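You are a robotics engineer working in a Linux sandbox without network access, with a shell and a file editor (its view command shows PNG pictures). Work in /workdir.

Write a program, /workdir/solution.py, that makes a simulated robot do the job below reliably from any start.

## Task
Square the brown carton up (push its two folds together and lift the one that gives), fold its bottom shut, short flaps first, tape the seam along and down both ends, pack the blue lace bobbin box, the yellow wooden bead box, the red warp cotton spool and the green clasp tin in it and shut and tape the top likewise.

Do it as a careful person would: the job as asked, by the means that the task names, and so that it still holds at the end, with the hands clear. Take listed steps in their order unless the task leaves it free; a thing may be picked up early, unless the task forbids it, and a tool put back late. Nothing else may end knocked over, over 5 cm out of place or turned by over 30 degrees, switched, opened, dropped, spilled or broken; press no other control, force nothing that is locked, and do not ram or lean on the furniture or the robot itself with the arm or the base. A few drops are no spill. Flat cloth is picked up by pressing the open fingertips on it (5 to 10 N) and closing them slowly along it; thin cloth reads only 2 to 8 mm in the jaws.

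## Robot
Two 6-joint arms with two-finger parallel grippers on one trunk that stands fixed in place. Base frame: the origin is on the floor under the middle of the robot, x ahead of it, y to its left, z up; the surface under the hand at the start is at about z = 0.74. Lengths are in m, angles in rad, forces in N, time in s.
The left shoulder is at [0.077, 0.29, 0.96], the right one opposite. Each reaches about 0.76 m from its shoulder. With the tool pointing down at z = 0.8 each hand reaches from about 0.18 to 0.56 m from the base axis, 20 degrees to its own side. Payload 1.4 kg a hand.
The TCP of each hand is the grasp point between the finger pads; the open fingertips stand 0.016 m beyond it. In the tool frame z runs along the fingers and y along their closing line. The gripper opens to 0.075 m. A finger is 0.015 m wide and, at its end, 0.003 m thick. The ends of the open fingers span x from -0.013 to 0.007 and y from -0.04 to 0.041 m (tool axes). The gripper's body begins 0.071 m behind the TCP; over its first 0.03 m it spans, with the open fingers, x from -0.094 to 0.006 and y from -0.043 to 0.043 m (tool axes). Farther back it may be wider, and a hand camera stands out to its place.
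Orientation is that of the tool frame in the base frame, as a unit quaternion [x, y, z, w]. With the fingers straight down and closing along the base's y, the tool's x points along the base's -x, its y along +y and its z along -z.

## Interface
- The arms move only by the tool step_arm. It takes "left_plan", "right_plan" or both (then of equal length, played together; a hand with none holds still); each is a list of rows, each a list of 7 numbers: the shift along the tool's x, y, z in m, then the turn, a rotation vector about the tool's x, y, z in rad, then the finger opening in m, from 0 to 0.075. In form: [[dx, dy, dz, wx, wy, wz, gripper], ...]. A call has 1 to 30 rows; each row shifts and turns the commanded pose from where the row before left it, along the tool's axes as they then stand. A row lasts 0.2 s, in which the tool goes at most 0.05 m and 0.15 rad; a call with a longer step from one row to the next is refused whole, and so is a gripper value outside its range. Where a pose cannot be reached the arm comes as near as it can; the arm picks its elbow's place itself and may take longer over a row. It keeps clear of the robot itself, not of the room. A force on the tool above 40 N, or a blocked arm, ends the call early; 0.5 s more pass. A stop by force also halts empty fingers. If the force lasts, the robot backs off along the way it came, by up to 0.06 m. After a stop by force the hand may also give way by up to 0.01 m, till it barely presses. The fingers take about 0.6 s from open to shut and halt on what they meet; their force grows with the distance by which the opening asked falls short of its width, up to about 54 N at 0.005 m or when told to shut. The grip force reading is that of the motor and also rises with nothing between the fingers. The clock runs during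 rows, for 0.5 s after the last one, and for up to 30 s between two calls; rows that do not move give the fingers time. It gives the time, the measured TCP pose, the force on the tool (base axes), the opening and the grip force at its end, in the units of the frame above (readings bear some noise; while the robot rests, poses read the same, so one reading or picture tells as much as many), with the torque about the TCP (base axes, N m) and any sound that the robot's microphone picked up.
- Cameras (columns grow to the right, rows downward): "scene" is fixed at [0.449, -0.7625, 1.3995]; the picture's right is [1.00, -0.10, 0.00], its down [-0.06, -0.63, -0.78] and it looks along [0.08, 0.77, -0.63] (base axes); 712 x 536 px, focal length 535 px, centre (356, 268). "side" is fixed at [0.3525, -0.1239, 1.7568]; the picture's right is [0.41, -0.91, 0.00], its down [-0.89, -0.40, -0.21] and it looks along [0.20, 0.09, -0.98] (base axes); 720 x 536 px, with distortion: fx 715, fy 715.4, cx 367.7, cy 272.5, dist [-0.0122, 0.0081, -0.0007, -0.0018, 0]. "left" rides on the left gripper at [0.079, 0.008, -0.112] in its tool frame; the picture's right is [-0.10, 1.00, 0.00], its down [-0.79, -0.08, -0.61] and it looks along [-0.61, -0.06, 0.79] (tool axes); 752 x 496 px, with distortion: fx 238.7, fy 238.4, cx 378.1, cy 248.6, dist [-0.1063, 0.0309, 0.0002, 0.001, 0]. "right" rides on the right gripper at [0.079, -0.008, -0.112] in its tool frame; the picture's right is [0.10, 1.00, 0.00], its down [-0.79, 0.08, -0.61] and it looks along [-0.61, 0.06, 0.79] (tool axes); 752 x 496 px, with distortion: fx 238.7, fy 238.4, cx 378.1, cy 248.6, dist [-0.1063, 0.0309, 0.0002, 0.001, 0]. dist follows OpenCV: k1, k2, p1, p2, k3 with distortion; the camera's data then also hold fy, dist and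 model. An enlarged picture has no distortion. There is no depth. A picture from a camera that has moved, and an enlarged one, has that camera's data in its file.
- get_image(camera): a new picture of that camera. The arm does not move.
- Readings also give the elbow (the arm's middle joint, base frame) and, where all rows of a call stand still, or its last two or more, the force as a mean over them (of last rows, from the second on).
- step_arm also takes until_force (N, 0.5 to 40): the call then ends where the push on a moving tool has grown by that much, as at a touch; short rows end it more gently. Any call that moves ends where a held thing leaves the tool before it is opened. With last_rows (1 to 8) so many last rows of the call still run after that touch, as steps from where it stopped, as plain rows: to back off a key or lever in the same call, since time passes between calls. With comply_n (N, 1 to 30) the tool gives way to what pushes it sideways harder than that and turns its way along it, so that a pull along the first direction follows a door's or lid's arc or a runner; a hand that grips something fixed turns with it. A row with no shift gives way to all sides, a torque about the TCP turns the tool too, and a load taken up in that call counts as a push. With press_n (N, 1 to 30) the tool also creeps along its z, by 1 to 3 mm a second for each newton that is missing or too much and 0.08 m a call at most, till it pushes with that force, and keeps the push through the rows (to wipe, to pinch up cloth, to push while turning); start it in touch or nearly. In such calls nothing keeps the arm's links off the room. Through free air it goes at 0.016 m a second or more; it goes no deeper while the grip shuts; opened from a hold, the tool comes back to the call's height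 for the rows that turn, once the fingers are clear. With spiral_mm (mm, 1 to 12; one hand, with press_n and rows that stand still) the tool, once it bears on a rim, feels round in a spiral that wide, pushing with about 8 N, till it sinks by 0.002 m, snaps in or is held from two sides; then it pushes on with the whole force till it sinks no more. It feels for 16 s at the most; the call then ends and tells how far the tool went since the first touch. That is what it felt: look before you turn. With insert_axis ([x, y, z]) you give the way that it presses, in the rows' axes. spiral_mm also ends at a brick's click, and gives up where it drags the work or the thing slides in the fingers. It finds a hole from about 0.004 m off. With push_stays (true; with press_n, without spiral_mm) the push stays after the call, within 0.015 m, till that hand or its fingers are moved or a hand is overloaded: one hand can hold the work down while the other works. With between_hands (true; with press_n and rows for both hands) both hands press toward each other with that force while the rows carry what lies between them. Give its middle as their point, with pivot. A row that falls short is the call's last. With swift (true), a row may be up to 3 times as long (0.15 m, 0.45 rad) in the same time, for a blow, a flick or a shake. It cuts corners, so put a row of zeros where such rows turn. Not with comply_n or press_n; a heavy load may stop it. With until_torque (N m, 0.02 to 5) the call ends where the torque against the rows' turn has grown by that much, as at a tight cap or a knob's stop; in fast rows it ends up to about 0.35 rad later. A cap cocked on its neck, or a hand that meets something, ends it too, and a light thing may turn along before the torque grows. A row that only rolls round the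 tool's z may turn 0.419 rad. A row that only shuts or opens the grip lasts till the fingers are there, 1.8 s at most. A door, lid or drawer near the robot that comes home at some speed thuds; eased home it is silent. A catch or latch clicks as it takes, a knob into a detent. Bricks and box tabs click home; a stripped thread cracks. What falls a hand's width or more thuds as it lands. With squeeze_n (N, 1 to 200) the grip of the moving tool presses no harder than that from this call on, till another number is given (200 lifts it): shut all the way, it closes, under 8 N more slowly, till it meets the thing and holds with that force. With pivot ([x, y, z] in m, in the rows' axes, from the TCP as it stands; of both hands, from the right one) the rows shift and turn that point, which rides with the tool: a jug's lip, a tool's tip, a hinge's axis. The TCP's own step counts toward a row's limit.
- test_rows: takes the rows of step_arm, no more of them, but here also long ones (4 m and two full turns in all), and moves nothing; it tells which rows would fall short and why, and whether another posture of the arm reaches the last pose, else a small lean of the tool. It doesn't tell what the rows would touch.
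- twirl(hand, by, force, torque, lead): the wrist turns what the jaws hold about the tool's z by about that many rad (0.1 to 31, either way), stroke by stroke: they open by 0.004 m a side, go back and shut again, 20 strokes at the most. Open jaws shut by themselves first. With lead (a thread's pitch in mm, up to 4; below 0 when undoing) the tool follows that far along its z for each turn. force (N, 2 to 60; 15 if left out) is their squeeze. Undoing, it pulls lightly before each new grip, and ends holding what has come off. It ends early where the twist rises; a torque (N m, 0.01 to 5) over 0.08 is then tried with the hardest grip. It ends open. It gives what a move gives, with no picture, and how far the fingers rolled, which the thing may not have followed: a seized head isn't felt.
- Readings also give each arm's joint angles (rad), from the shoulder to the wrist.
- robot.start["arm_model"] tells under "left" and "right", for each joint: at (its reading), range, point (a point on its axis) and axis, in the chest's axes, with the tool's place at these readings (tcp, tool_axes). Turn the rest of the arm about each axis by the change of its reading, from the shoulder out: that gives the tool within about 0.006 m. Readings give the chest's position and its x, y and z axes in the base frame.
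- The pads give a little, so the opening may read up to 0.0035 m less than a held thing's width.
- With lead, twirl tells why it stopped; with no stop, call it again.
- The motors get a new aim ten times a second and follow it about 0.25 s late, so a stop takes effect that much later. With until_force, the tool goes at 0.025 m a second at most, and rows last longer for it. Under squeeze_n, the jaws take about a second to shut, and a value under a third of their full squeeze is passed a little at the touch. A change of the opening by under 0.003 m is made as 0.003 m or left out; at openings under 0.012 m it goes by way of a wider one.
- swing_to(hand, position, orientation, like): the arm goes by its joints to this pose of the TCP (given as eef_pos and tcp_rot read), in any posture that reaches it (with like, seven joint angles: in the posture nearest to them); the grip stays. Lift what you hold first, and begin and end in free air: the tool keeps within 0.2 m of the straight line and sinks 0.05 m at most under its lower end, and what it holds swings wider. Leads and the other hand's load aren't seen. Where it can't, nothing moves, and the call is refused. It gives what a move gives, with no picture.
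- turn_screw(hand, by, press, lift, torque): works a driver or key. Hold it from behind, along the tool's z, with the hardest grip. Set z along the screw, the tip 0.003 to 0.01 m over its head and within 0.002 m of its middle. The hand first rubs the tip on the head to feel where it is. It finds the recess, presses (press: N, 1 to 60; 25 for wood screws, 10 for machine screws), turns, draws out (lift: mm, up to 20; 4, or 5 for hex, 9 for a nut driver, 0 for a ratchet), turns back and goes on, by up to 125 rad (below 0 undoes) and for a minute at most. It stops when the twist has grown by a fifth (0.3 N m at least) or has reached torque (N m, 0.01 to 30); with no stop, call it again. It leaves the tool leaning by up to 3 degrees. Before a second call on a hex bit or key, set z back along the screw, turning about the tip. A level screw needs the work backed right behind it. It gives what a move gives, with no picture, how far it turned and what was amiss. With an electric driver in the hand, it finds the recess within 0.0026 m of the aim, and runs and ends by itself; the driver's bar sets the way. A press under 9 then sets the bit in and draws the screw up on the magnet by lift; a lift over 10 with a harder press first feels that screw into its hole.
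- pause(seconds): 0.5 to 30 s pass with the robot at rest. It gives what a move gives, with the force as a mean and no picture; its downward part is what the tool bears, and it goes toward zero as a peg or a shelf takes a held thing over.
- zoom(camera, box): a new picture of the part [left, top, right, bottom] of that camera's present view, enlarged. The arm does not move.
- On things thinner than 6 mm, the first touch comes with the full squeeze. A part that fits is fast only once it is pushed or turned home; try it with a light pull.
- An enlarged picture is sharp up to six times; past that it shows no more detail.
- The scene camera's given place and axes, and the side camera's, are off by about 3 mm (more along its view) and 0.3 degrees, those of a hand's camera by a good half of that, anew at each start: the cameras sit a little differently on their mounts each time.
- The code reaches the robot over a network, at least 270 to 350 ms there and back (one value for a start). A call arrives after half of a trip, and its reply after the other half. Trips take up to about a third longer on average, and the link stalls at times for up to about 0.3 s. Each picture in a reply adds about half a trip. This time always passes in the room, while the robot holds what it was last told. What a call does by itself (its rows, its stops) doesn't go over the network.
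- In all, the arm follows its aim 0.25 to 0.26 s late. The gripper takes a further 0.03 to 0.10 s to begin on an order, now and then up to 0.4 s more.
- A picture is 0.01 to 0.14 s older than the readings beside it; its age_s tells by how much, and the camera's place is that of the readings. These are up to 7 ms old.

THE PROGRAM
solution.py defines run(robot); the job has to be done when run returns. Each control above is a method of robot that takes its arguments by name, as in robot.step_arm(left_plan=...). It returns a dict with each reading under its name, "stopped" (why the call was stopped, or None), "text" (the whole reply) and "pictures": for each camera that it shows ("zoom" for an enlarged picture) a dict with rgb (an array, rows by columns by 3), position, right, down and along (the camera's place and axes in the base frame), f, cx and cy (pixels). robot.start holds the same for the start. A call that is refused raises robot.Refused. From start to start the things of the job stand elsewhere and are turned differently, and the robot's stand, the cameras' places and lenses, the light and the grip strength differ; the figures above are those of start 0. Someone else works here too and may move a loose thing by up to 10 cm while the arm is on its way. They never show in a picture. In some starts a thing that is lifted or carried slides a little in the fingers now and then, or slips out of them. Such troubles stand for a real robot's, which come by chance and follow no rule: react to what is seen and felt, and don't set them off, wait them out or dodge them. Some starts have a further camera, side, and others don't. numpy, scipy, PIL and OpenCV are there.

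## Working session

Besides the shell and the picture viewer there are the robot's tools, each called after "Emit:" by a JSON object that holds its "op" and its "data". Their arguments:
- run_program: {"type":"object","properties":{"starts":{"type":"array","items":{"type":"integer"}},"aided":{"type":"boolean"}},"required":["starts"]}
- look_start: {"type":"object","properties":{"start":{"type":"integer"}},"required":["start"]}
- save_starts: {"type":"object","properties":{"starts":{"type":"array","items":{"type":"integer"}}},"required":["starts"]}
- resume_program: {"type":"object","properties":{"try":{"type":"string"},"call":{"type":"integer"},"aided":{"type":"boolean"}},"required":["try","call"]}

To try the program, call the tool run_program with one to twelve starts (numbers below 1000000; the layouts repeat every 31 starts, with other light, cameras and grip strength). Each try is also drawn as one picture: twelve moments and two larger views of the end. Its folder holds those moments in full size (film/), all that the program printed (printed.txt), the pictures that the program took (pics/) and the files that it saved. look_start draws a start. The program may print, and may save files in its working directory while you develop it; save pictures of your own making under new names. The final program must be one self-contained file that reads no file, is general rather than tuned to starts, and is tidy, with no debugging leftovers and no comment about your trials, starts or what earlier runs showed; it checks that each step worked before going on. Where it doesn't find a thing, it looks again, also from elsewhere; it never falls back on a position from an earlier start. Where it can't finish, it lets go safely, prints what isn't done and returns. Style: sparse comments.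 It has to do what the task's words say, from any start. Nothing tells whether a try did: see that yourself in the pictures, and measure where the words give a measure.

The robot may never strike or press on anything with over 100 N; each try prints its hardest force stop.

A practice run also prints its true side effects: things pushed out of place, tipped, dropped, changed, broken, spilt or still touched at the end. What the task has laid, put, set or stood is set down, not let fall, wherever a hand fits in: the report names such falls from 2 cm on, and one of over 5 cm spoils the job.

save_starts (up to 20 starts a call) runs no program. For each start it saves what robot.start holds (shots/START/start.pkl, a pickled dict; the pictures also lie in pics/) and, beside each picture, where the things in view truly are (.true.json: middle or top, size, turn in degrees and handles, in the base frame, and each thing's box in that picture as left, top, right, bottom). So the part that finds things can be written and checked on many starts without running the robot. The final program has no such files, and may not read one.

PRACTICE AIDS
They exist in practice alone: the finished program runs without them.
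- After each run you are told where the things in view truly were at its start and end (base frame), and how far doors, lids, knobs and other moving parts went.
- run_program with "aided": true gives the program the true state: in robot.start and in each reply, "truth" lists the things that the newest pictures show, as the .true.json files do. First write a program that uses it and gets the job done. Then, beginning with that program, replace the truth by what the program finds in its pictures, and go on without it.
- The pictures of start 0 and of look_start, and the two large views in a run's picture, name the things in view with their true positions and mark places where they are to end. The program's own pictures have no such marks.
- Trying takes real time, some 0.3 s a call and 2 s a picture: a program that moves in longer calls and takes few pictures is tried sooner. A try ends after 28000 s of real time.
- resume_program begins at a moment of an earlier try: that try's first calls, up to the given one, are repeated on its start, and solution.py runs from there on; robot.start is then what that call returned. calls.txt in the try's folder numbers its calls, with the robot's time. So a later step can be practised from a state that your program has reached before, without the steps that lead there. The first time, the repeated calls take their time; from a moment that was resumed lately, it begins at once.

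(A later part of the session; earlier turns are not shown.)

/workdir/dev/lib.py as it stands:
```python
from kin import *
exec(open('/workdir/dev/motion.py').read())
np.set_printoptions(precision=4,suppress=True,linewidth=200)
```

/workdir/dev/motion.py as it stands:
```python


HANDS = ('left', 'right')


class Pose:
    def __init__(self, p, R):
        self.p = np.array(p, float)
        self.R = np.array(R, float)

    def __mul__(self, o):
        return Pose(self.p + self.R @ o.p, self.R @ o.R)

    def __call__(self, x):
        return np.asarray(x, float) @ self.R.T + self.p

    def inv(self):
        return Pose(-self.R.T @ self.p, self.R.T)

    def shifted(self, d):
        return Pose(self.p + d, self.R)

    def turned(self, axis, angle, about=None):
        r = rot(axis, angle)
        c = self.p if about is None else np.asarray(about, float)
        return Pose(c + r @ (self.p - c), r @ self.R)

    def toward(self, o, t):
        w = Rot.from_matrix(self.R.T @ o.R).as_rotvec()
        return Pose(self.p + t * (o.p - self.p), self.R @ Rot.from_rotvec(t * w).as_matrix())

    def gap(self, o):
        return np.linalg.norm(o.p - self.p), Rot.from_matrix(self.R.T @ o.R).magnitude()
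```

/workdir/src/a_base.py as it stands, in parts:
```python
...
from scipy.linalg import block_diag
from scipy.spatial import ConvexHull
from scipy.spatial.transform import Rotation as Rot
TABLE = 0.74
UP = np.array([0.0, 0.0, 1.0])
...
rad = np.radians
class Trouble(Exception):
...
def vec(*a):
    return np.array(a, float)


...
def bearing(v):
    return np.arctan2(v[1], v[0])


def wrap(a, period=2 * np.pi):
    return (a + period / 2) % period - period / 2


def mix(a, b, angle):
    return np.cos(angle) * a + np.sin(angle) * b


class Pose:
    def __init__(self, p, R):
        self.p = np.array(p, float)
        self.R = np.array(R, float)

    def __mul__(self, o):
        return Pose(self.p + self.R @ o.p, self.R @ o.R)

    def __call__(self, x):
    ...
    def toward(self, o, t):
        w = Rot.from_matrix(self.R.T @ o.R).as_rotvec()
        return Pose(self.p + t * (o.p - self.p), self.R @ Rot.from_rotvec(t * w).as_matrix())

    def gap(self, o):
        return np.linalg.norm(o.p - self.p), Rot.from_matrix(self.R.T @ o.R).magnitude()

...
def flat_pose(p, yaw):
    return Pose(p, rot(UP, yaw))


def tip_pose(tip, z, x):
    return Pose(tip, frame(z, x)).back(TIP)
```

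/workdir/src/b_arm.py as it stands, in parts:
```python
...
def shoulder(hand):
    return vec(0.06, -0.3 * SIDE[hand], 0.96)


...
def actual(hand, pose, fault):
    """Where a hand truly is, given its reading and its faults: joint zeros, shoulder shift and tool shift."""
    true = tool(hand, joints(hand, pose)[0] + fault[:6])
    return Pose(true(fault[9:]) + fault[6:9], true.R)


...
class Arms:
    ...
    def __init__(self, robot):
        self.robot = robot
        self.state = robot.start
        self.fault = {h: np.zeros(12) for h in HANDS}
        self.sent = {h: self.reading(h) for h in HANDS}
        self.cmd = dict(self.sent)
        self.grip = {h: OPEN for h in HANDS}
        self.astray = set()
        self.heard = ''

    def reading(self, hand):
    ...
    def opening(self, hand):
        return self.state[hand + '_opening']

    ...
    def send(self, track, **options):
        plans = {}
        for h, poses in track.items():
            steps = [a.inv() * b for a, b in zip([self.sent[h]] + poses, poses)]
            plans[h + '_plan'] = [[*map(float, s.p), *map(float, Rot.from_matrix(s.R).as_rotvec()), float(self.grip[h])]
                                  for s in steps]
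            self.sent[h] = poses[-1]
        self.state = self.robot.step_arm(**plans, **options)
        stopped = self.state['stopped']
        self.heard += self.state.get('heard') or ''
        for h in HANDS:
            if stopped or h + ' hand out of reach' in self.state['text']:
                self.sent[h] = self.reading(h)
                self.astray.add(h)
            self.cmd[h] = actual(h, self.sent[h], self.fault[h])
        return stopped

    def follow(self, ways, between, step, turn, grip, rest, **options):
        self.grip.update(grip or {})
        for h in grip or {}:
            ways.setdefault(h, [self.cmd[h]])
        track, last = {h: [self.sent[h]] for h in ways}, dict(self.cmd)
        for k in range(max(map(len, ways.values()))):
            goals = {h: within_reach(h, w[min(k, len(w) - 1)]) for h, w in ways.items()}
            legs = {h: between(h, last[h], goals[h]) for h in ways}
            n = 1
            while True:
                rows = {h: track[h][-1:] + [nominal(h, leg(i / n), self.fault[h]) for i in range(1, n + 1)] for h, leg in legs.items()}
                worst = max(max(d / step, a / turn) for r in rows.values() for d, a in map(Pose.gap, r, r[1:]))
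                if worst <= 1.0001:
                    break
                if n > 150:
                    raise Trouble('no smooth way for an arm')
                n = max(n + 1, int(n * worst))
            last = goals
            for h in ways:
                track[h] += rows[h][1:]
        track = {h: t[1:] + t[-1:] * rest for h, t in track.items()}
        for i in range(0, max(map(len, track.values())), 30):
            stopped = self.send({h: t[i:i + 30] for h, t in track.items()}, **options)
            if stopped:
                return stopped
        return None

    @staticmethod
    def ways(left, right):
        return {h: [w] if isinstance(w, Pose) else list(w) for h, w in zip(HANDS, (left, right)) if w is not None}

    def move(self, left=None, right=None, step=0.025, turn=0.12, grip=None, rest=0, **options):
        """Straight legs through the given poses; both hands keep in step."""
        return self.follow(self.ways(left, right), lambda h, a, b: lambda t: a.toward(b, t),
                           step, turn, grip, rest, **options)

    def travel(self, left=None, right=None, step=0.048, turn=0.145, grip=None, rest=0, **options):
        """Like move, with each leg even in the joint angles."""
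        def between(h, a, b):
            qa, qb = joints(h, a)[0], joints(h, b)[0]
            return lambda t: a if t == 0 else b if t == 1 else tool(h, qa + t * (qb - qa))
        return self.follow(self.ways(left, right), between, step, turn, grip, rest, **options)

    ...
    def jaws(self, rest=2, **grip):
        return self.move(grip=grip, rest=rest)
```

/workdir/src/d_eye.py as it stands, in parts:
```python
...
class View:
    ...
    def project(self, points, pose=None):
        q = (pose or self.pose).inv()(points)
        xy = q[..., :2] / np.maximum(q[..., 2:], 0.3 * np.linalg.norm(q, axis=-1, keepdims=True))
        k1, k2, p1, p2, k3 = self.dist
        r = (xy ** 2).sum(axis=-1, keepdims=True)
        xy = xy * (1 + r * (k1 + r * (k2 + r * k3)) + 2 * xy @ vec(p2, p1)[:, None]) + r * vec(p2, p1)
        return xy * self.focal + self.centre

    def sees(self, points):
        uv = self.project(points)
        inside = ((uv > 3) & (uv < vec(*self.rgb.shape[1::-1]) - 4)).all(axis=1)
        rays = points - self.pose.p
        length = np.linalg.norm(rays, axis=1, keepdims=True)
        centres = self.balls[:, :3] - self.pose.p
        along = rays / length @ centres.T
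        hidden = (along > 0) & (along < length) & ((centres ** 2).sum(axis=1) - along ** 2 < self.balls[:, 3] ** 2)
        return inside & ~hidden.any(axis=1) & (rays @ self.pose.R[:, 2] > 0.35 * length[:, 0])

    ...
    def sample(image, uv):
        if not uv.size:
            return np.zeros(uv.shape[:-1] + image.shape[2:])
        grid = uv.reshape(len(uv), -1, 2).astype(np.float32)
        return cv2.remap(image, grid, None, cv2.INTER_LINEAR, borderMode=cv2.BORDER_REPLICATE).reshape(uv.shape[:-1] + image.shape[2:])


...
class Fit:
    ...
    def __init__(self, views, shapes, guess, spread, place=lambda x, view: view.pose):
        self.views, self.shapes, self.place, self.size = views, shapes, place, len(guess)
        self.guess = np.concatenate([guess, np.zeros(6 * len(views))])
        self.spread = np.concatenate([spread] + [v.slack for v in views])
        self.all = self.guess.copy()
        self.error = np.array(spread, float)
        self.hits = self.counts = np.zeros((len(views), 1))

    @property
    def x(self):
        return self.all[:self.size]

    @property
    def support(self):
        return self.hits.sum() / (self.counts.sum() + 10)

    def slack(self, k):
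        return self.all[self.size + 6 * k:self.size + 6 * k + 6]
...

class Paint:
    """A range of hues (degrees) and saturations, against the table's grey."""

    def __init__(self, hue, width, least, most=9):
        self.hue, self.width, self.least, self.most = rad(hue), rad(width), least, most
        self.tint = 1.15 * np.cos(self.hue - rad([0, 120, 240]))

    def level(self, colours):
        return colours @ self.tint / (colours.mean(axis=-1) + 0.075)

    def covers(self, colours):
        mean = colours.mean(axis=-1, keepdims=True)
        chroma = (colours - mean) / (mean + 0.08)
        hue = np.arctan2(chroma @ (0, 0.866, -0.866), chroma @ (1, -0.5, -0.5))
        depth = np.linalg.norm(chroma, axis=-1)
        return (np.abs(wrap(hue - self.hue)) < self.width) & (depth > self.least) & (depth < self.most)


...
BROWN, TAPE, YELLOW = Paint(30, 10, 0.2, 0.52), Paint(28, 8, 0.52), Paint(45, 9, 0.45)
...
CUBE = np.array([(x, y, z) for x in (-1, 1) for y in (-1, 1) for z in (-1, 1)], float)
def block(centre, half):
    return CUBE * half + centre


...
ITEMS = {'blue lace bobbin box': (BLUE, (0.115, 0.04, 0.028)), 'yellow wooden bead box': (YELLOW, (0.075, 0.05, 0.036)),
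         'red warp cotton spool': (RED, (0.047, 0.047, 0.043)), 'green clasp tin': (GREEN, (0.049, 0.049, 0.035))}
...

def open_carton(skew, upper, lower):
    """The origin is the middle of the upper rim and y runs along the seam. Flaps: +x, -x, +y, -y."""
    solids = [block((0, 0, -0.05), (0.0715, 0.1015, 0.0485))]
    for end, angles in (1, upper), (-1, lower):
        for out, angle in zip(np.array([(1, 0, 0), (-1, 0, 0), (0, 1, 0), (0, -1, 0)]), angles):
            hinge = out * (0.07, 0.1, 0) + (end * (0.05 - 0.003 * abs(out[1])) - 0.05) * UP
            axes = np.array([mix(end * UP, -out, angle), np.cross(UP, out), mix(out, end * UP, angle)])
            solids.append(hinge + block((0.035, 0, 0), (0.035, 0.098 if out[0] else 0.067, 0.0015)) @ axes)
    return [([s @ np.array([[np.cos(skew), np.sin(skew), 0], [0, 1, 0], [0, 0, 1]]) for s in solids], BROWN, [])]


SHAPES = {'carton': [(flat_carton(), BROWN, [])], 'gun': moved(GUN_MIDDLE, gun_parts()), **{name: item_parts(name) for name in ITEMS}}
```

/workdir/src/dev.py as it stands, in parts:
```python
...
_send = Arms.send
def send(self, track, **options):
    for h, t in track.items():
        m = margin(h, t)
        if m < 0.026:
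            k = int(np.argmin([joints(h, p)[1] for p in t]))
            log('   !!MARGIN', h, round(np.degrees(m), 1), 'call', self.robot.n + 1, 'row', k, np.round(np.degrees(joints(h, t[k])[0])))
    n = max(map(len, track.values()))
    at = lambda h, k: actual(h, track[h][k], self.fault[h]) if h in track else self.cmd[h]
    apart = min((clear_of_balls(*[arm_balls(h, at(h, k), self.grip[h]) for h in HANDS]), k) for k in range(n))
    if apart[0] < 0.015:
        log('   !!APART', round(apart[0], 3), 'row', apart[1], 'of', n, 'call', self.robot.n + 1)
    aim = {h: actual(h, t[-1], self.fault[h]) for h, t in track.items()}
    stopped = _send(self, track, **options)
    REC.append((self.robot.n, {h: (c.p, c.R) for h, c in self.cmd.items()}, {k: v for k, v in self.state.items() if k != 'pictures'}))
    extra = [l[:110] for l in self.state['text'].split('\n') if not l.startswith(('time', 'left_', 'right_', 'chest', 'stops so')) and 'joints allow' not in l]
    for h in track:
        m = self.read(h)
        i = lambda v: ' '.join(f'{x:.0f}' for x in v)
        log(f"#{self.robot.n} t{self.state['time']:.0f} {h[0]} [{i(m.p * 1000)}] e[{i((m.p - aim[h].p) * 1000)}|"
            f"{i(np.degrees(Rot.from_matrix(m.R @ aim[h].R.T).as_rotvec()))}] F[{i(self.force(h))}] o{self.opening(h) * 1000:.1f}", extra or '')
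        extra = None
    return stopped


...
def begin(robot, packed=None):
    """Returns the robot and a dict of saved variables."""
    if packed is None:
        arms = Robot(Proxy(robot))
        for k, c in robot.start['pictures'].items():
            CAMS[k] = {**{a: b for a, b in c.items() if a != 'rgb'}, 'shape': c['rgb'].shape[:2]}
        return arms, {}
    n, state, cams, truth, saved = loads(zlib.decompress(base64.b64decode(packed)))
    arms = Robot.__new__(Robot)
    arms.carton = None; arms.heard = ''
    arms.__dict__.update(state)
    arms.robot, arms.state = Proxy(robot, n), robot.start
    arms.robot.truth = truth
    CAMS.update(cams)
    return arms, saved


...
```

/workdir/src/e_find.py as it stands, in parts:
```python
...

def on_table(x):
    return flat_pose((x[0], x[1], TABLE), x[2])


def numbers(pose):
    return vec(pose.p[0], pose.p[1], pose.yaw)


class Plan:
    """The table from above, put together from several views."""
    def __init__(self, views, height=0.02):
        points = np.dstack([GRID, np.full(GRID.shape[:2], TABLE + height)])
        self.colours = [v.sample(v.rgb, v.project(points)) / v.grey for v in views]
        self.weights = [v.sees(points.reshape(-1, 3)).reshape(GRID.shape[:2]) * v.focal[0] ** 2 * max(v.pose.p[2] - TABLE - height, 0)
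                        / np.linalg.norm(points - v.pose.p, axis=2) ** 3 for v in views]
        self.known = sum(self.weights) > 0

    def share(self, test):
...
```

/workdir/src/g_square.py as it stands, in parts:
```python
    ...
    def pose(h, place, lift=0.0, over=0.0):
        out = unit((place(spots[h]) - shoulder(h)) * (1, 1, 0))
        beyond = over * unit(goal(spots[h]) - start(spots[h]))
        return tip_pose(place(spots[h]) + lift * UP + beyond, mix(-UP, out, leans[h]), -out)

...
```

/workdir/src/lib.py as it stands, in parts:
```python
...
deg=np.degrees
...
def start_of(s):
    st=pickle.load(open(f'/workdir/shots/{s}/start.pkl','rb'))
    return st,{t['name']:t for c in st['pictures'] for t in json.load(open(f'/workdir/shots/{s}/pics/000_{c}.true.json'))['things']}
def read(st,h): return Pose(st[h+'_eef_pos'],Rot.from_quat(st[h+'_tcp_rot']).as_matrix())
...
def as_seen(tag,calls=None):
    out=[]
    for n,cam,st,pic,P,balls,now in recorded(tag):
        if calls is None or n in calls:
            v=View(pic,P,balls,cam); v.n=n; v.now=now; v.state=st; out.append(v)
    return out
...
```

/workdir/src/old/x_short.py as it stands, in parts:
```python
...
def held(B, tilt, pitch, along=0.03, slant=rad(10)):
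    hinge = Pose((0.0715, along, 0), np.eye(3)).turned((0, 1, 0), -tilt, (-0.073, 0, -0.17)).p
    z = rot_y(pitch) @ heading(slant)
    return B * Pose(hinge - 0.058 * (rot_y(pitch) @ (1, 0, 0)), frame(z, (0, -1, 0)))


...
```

View /workdir/start0/pics/000_scene.png

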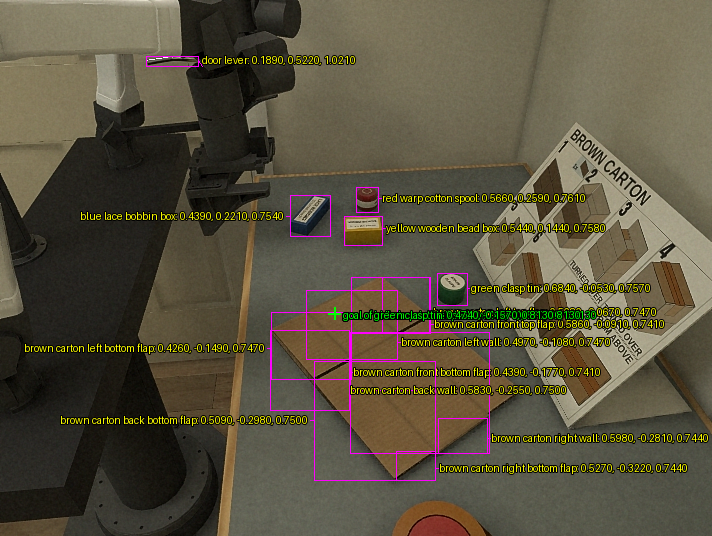

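```bash
cd /workdir; for d in runs/04[3-9]* runs/05* runs/06*; do grep -h "\['" $d/log.txt 2>/dev/null | sed 's/.*\[\x27/[/' ; done | sed 's/[0-9.]\+/N/g' | cut -c1-150 | sort | uniq -c | sort -rn | head -20
cd src; cat > /tmp/a.py <<'E'
exec(open('/workdir/src/lib.py').read())
for s in range(31):
    st,T=start_of(s); out=[]
    for n in ITEMS:
        if n not in T: out.append('   ?   '); continue
        t=T[n]; c=vec(*t['centre']); d=c-shoulder('left')
        out.append(f"{n[0]}({c[0]:.2f},{c[1]:.2f}) r{np.hypot(*d[:2]):.2f}"+(f" h{deg(wrap(rad(t['yaw'])-bearing(d),np.pi)):4.0f}" if 'box' in n else ''))
    print(s,' | '.join(out))
print(T['blue lace bobbin box'],T['yellow wooden bead box'],T['red tape gun'])
E
python3 /tmp/a.py
```

```text
     12 [heard: rip']
      6 [heard: rip, rip, rip']
      3 [stopped in row N (right hand): the arm was blocked (hand on something outside); the commanded pose is now the ']
      3 [heard: snap']
      1 [stopped in row N (left hand): the force on the tool passed its limit at N N (the readings are from after the ']
      1 [left hand out of reach, approached as far as the arm can: row N (row N: the arm would meet the other arm; shor']
      1 [heard: rip, rip']
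0 b(0.44,0.22) r0.39 h  75 | y(0.54,0.14) r0.51 h  16 | r(0.57,0.26) r0.51 | g(0.68,-0.05) r0.72
1 b(0.45,0.21) r0.40 h  23 | y(0.62,0.05) r0.62 h -70 | r(0.37,0.14) r0.35 | g(0.53,0.12) r0.51
2 b(0.32,0.30) r0.26 h -34 | y(0.55,0.17) r0.50 h  79 | r(0.42,0.18) r0.38 | g(0.48,0.27) r0.42
3 b(0.41,0.13) r0.39 h  69 | y(0.70,0.04) r0.69 h  62 | r(0.56,0.11) r0.53 | g(0.50,0.24) r0.45
4 b(0.64,0.07) r0.62 h -70 | y(0.66,0.19) r0.61 h -60 | r(0.44,0.15) r0.41 | g(0.55,0.24) r0.50
5 b(0.41,0.17) r0.38 h -88 | y(0.64,-0.00) r0.65 h   5 | r(0.55,0.10) r0.53 | g(0.54,0.20) r0.49
6 b(0.37,0.21) r0.32 h -85 | y(0.63,0.24) r0.58 h  39 | r(0.58,0.09) r0.56 | g(0.47,0.11) r0.45
7 b(0.33,0.07) r0.36 h -44 | y(0.61,0.13) r0.58 h  88 | r(0.53,-0.00) r0.56 | g(0.46,0.21) r0.41
8 b(0.48,0.26) r0.42 h -88 | y(0.57,0.17) r0.53 h -13 | r(0.68,0.24) r0.62 | g(0.42,0.13) r0.40
9 b(0.32,0.10) r0.33 h  24 | y(0.35,0.19) r0.31 h  36 | r(0.46,0.13) r0.44 | g(0.61,0.03) r0.61
10 b(0.42,0.16) r0.39 h  -2 | y(0.48,0.04) r0.49 h  62 | r(0.62,0.12) r0.59 | g(0.66,0.02) r0.66
11 b(0.34,0.13) r0.32 h -61 | y(0.51,0.15) r0.48 h -83 | r(0.41,0.25) r0.35 | g(0.43,0.09) r0.42
12 b(0.64,0.04) r0.63 h  76 | y(0.52,0.07) r0.52 h  67 | r(0.63,0.24) r0.57 | g(0.49,0.28) r0.43
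13 b(0.74,0.23) r0.68 h  49 | y(0.55,0.38) r0.49 h -48 | r(0.36,0.24) r0.31 | g(0.57,0.17) r0.53
14 b(0.43,0.11) r0.41 h  41 | y(0.54,0.11) r0.52 h -53 | r(0.70,0.19) r0.65 | g(0.42,0.20) r0.37
15 b(0.31,0.17) r0.28 h -72 | y(0.59,0.20) r0.54 h -73 | r(0.42,0.13) r0.40 | g(0.52,0.21) r0.47
16 b(0.46,0.17) r0.42 h  69 | y(0.60,0.17) r0.56 h  71 | r(0.62,0.30) r0.56 | g(0.60,0.07) r0.59
17 b(0.38,0.10) r0.37 h -72 | y(0.48,0.03) r0.50 h -21 | r(0.62,-0.10) r0.69 | g(0.55,0.14) r0.51
18 b(0.36,0.07) r0.38 h -48 | y(0.58,0.02) r0.59 h  48 | r(0.54,0.13) r0.51 | g(0.41,0.19) r0.36
19 b(0.62,0.06) r0.61 h -49 | y(0.57,-0.07) r0.63 h -24 | r(0.34,-0.00) r0.41 | g(0.48,0.02) r0.50
20 b(0.39,0.22) r0.34 h  43 | y(0.58,0.24) r0.53 h -86 | r(0.60,0.13) r0.57 | g(0.45,0.12) r0.43
21 b(0.37,0.20) r0.32 h -63 | y(0.52,0.28) r0.46 h -77 | r(0.51,0.15) r0.48 | g(0.68,0.20) r0.63
22 b(0.36,0.19) r0.32 h -59 | y(0.38,0.34) r0.33 h  78 | r(0.50,0.13) r0.47 | g(0.60,0.30) r0.54
23 b(0.33,0.26) r0.27 h -74 | y(0.46,0.37) r0.41 h -22 | r(0.50,0.29) r0.44 | g(0.65,0.12) r0.61
24 b(0.35,0.22) r0.30 h  19 | y(0.60,0.14) r0.57 h  43 | r(0.26,0.11) r0.28 | g(0.49,0.20) r0.44
25 b(0.41,0.27) r0.36 h -41 | y(0.58,0.13) r0.55 h -86 | r(0.39,0.16) r0.36 | g(0.56,0.23) r0.51
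26 b(0.34,0.32) r0.28 h  35 | y(0.51,0.25) r0.45 h  73 | r(0.46,0.13) r0.44 | g(0.60,0.25) r0.54
27 b(0.44,0.24) r0.38 h  59 | y(0.66,0.26) r0.60 h -16 | r(0.54,0.26) r0.49 | g(0.72,0.13) r0.68
28 b(0.38,0.17) r0.34 h -53 | y(0.61,0.33) r0.55 h  47 | r(0.46,0.12) r0.44 | g(0.38,0.30) r0.32
29 b(0.34,0.20) r0.30 h  87 | y(0.45,0.24) r0.39 h  40 | r(0.56,0.25) r0.51 | g(0.42,0.35) r0.36
30 b(0.36,0.20) r0.31 h  29 | y(0.49,0.11) r0.47 h -67 | r(0.54,0.26) r0.48 | g(0.43,0.31) r0.37Traceback (most recent call last):
  File "/tmp/a.py", line 9, in <module>
    print(T['blue lace bobbin box'],T['yellow wooden bead box'],T['red tape gun'])
                                                                ~^^^^^^^^^^^^^^^^
KeyError: 'red tape gun'
```

```bash
cd /workdir/src && cp -r /workdir/src /workdir/dev/src_060 && python3 - <<'E'
import re
def sub(f,a,b,n=1):
    s=open(f).read(); assert a in s,(f,a); open(f,'w').write(s.replace(a,b) if n==0 else s.replace(a,b,n))
sub('a_base.py',"from scipy.spatial import ConvexHull","from scipy.optimize import differential_evolution\nfrom scipy.spatial import ConvexHull")
sub('a_base.py',"class Pose:",'''def cheapest(cost, *bounds):
    found = differential_evolution(lambda x: cost(*x), bounds, popsize=9, maxiter=30, tol=0.02, seed=0, polish=False)
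    return found.x, found.fun


class Pose:''')
sub('a_base.py','''    @property
    def yaw(self):''','''    def near(self, o, distance, degrees):
        return (np.array(self.gap(o)) < (distance, rad(degrees))).all()

    @property
    def yaw(self):''')
sub('a_base.py',"def tip_pose(",'''def on_table(x):
    return flat_pose((x[0], x[1], TABLE), x[2])


def numbers(pose):
    return vec(pose.p[0], pose.p[1], pose.yaw)


def tip_pose(''')
sub('e_find.py','''def on_table(x):
    return flat_pose((x[0], x[1], TABLE), x[2])


def numbers(pose):
    return vec(pose.p[0], pose.p[1], pose.yaw)


''','')
sub('b_arm.py','''        self.astray = set()
''','''        self.astray = set()
        self.held = {}
''')
sub('b_arm.py','''            self.cmd[h] = actual(h, self.sent[h], self.fault[h])
        return stopped
''','''            self.cmd[h] = actual(h, self.sent[h], self.fault[h])
        for h, (name, width, _, _) in list(self.held.items()):
            if self.opening(h) < width - 0.012:
                del self.held[h]
                raise Trouble(f'the {name} slipped from the fingers')
        if stopped:
            raise Trouble(f'an arm was stopped ({stopped})')
''')
sub('b_arm.py','''            stopped = self.send({h: t[i:i + 30] for h, t in track.items()}, **options)
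            if stopped:
                return stopped
        return None
''','''            self.send({h: t[i:i + 30] for h, t in track.items()}, **options)
''')
sub('b_arm.py','''        return self.follow(self.ways(left, right), lambda h, a, b: lambda t: a.toward(b, t),
                           step, turn, grip, rest, **options)''','''        self.follow(self.ways(left, right), lambda h, a, b: lambda t: a.toward(b, t), step, turn, grip, rest, **options)''')
sub('b_arm.py',"        return self.follow(self.ways(left, right), between","        self.follow(self.ways(left, right), between")
sub('b_arm.py',"        return self.move(grip=grip, rest=rest)","        self.move(grip=grip, rest=rest)")
sub('dev.py','''    stopped = _send(self, track, **options)
''','''    try:
        _send(self, track, **options)
    finally:
        report(self, track, aim)


def report(self, track, aim):
''')
sub('dev.py',"        extra = None\n    return stopped\n","        extra = None\n")
sub('dev.py',"arms.carton = None; arms.heard = ''","arms.carton = None; arms.heard = ''; arms.held = {}; arms.packed = {}")
sub('d_eye.py',open('d_eye.py').read().split('def open_carton')[1].split('SHAPES =')[0],'''(skew, upper, lower):
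    """The origin is the middle of the upper rim and y runs along the seam."""
    solids = [block((0, 0, -0.05), (0.0715, 0.1015, 0.0485))] + [p(CUBE * half) for p, half in flaps(1, upper) + flaps(-1, lower)]
    return [([s @ np.array([[np.cos(skew), np.sin(skew), 0], [0, 1, 0], [0, 0, 1]]) for s in solids], BROWN, [])]


''')
sub('d_eye.py','def open_carton','''def flaps(end, angles):
    """Boxes for the flaps at +x, -x (the long ones), +y and -y, each turned inward by its angle."""
    boxes = []
    for out, angle in zip(np.array([(1, 0, 0), (-1, 0, 0), (0, 1, 0), (0, -1, 0)]), angles):
        hinge = out * (0.07, 0.1, 0) + (end * (0.05 - 0.003 * abs(out[1])) - 0.05) * UP
        axes = np.column_stack([mix(end * UP, -out, angle), np.cross(UP, out), mix(out, end * UP, angle)])
        boxes.append((Pose(hinge + 0.035 * axes[:, 0], axes), vec(0.035, 0.098 if out[0] else 0.067, 0.0015)))
    return boxes


def open_carton''')
sub('d_eye.py','''    def covers(self, colours):
        mean = colours.mean(axis=-1, keepdims=True)
        chroma = (colours - mean) / (mean + 0.08)
        hue = np.arctan2(chroma @ (0, 0.866, -0.866), chroma @ (1, -0.5, -0.5))
        depth = np.linalg.norm(chroma, axis=-1)
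''','''    def covers(self, colours):
        hue, depth = hue_and_depth(colours)
''')
sub('d_eye.py','class Paint:','''def hue_and_depth(colours):
    mean = colours.mean(axis=-1, keepdims=True)
    chroma = (colours - mean) / (mean + 0.08)
    return np.arctan2(chroma @ (0, 0.866, -0.866), chroma @ (1, -0.5, -0.5)), np.linalg.norm(chroma, axis=-1)


class Paint:''')
sub('d_eye.py','''    def sees(self, points):''','''    def colours(self, points):
        return self.sample(self.rgb, self.project(points)) / self.grey

    def sees(self, points):''')
sub('e_find.py',"[v.sample(v.rgb, v.project(points)) / v.grey for v in views]","[v.colours(points) for v in views]")
sub('e_find.py',"        self.known = sum(self.weights) > 0\n","")
E
cat > /tmp/a.py <<'E'
exec(open('/workdir/src/lib.py').read())
V=as_seen('058'); print([(v.n,v.name) for v in V])
V=as_seen('057'); print([(v.n,v.name) for v in V])
for t in ('050','052','056','055'):
    V=as_seen(t); print(t,[(v.n,v.name) for v in V])
E
python3 /tmp/a.py; grep -v '^#' /workdir/runs/058*/log.txt | cut -c1-250; grep -v '^#' /workdir/runs/057*/log.txt | cut -c1-250
```

```text
[(99, 'right'), (100, 'scene'), (101, 'side'), (137, 'left'), (138, 'right'), (139, 'scene'), (140, 'side'), (152, 'left'), (153, 'right'), (154, 'scene'), (155, 'side'), (166, 'left'), (167, 'right'), (168, 'scene'), (169, 'side'), (180, 'left'), (181, 'right'), (182, 'scene'), (183, 'side')]
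[(99, 'right'), (100, 'scene'), (101, 'side'), (134, 'left'), (135, 'right'), (136, 'scene'), (137, 'side'), (149, 'left'), (150, 'right'), (151, 'scene'), (152, 'side'), (164, 'left'), (165, 'right'), (166, 'scene'), (167, 'side')]
050 [(99, 'right'), (100, 'scene'), (101, 'side')]
   gun [ 0.4154 -0.4815  0.1872] [ 0.4162 -0.4815  0.1896] 0.8407269202250147 [0.414, -0.486, 0.769]
== MARK gun call 115
   roller [   2. -109.  -58.] lean -1 side 1 yaw -0
   roller [   4. -109.  -46.] lean -1 side 1 yaw -0
   roller [   5. -109.  -32.] lean -1 side 1 yaw -0
   roller [   5. -109.  -16.] lean -1 side 1 yaw -0
   roller [ -1. -22.  13.] lean 10 side -0 yaw -0
   roller [ -2. 128. -10.] lean 58 side -0 yaw 0
   roller [  1. 115. -55.] lean 57 side 0 yaw 0
   roller [  6. 114. -54.] lean 42 side 1 yaw 0
   !!route left 2 -0.038 [0.065 0.136]
   carton [ 0.4265 -0.1468  0.91  ] [41. -3. 88. 88. 95. 94. -1. -1. -2. -1.] 0.73 [0.0012 0.0012 0.0039] [('left', 125, 165), ('right', 121, 194), ('scene', 149, 202), ('side', 167, 199)]
   TRUE  [ 0.425 -0.15   0.86 ] 41 bb=90 bt=0 bw=93 fb=90 ft=2 lb=94 lt=0 lw=87 rb=95 rt=-0 rw=87
   PIC141 bb=90 bt=0 bw=93 fb=90 ft=2 lb=94 lt=0 lw=87 rb=95 rw=87 carton[0.369, -0.194, 0.86] -49.0 90
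== MARK taped call 142
   PIC145 bb=90 bw=93 fb=90 ft=1 lb=94 lt=0 lw=87 rb=95 rt=-0 rw=87 carton[0.37, -0.197, 0.86] -47.0 90
   PIC147 bb=90 bw=93 fb=90 ft=1 lb=94 lt=0 lw=87 rb=95 rt=-0 rw=87 carton[0.363, -0.15, 0.873] -67.0 90
   PIC149 bb=90 bw=93 fb=90 ft=1 lb=94 lt=0 lw=87 rb=95 rt=-0 rw=87 carton[0.364, -0.103, 0.874] -87.0 91
   carton [ 0.4363 -0.0982  0.91  ] [ 3. -3. 90. 88. 95. 94. -2. -1. -2. -1.] 0.73 [0.0013 0.0012 0.0042] [('left', 116, 168), ('right', 117, 183), ('scene', 146, 182), ('side', 143, 176)]
   TRUE  [ 0.4355 -0.1025  0.86  ] 3 bb=90 bt=0 bw=93 fb=90 ft=1 lb=94 lt=0 lw=87 rb=95 rt=-0 rw=87
== MARK yawed call 156
   PIC159 bb=90 bw=93 fb=90 ft=-2 lb=94 lt=0 lw=87 rb=95 rt=-0 rw=87 carton[0.368, -0.102, 0.86] -86.0 90
   PIC161 bb=90 bt=1 bw=93 fb=90 lb=94 lt=0 lw=87 rb=95 rt=-0 rw=87 carton[0.347, -0.114, 0.865] -79.0 91
   PIC163 bb=90 bw=93 fb=90 ft=-0 lb=92 lt=-1 lw=87 rb=93 rt=1 rw=87 carton[0.373, -0.115, 0.885] -91.0 180
   carton [ 0.4864 -0.1161  0.8136] [-0. -3. 90. 88. 95. 94. -3. -3. -2. -1.] 0.16 [0.0034 0.0022 0.0165] [('left', 27, 186), ('right', 18, 188), ('scene', 38, 145), ('side', 18, 114)]
   TRUE  [ 0.373  -0.1185  0.813 ] -1 bb=90 bt=1 bw=93 fb=90 ft=-0 lb=92 lt=-1 lw=87 rb=93 rt=1 rw=87
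== MARK side call 170
   PIC173 bb=90 bw=93 fb=90 ft=-0 lb=92 lt=-1 lw=87 rb=93 rt=1 rw=87 carton[0.357, -0.127, 0.885] -96.0 180
   PIC175 bb=90 bw=93 fb=90 ft=-0 lb=92 lt=-1 lw=87 rb=93 rt=1 rw=87 carton[0.355, -0.13, 0.885] -97.0 180
   PIC177 bb=90 bw=93 fb=90 ft=-0 lb=92 lt=-1 lw=87 rb=93 rt=1 rw=87 carton[0.355, -0.13, 0.885] -97.0 180
   carton [ 0.4516 -0.1267  0.8436] [ 6.  3. -3. -3. -0. -1. 88. 90. 95. 94.] 0.06 [0.0029 0.0019 0.0271] [('left', 19, 169), ('right', 10, 179), ('scene', 3, 170), ('side', 7, 147)]
   TRUE  [ 0.3545 -0.133   0.813 ] -6 bb=90 bt=1 bw=93 fb=90 ft=-0 lb=92 lt=-1 lw=87 rb=93 rt=1 rw=87
== MARK upright call 184
   gun [ 0.4154 -0.4815  0.1872] [ 0.416  -0.4813  0.1901] 0.8411531523747063 [0.414, -0.486, 0.769]
   roller [   2. -112.  -62.] lean -0 side 0 yaw -1
   roller [ -2. -23.  13.] lean 11 side -0 yaw -1
   roller [ -2. 127. -10.] lean 59 side 0 yaw -0
   roller [  0. 114. -55.] lean 58 side 0 yaw 0
   roller [  4. 114. -54.] lean 42 side 1 yaw -0
   !!route left 2 -0.038 [0.065 0.136]
   carton [ 0.4267 -0.147   0.91  ] [41. -3. 89. 88. 95. 94. -1. -0. -2. -1.] 0.73 [0.0012 0.0012 0.0039] [('left', 123, 164), ('right', 123, 192), ('scene', 147, 202), ('side', 166, 198)]
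   TRUE  [ 0.425 -0.15   0.86 ] 41 bb=90 bt=-0 bw=93 fb=90 ft=2 lb=94 lt=0 lw=87 rb=95 rt=-0 rw=87
== MARK taped call 138
   PIC141 bb=90 bw=93 fb=90 ft=1 lb=94 lt=0 lw=87 rb=95 rt=-0 rw=87 carton[0.366, -0.197, 0.861] -46.0 90
   PIC143 bb=90 bw=93 fb=90 ft=1 lb=94 lt=0 lw=87 rb=95 rt=-0 rw=87 carton[0.375, -0.197, 0.884] -49.0 91
   PIC145 bb=90 bt=1 bw=93 fb=90 lb=94 lt=2 lw=87 rb=95 rt=-0 rw=87 carton[0.385, -0.201, 0.86] -49.0 90
   PIC147 bb=90 bw=93 fb=90 ft=0 lb=94 lt=1 lw=87 rb=95 rt=-0 rw=87 carton[0.385, -0.202, 0.86] -49.0 90
   carton [ 0.5033 -0.11    0.8129] [41.  2. 89. 88. 95. 94. -2. -1. -5. -1.] 0.36 [0.0014 0.0015 0.0063] [('left', 48, 153), ('right', 46, 186), ('scene', 48, 129), ('side', 80, 144)]
   TRUE  [ 0.441  -0.1575  0.86  ] 41 bb=90 bt=1 bw=93 fb=90 ft=0 lb=94 lt=1 lw=87 rb=95 rt=-0 rw=87
== MARK side call 153
   PIC156 bb=90 bt=1 bw=93 fb=90 lb=94 lt=2 lw=87 rb=95 rt=-0 rw=87 carton[0.387, -0.208, 0.86] -47.0 90
   PIC158 bb=90 bt=1 bw=93 fb=90 lb=94 lt=2 lw=87 rb=95 rt=-0 rw=87 carton[0.398, -0.198, 0.921] -51.0 116
   PIC160 bb=90 bt=1 bw=93 ft=0 lb=93 lt=2 lw=87 rb=94 rt=-0 rw=87 carton[0.46, -0.169, 0.921] -56.0 165
   PIC162 bb=90 bw=93 fb=90 ft=0 lb=93 lt=1 lw=87 rb=94 rt=-0 rw=87 carton[0.479, -0.156, 0.885] -60.0 180
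   carton [ 0.4441 -0.1807  0.844 ] [ 30.   1. -15.  -2.   5.   1.  88.  90.  94.  94.] 0.53 [0.0013 0.0013 0.0058] [('left', 77, 183), ('right', 87, 175), ('scene', 100, 155), ('side', 95, 157)]
   TRUE  [ 0.481 -0.159  0.813] 30 bb=90 bt=1 bw=93 fb=90 ft=0 lb=93 lt=1 lw=87 rb=94 rt=-0 rw=87
== MARK upright call 168Traceback (most recent call last):
  File "/tmp/a.py", line 5, in <module>
    V=as_seen(t); print(t,[(v.n,v.name) for v in V])
  File "<string>", line 55, in as_seen
  File "<string>", line 35, in recorded
FileNotFoundError: [Errno 2] No such file or directory: '/workdir/runs/052_start24/views.pkl'
```

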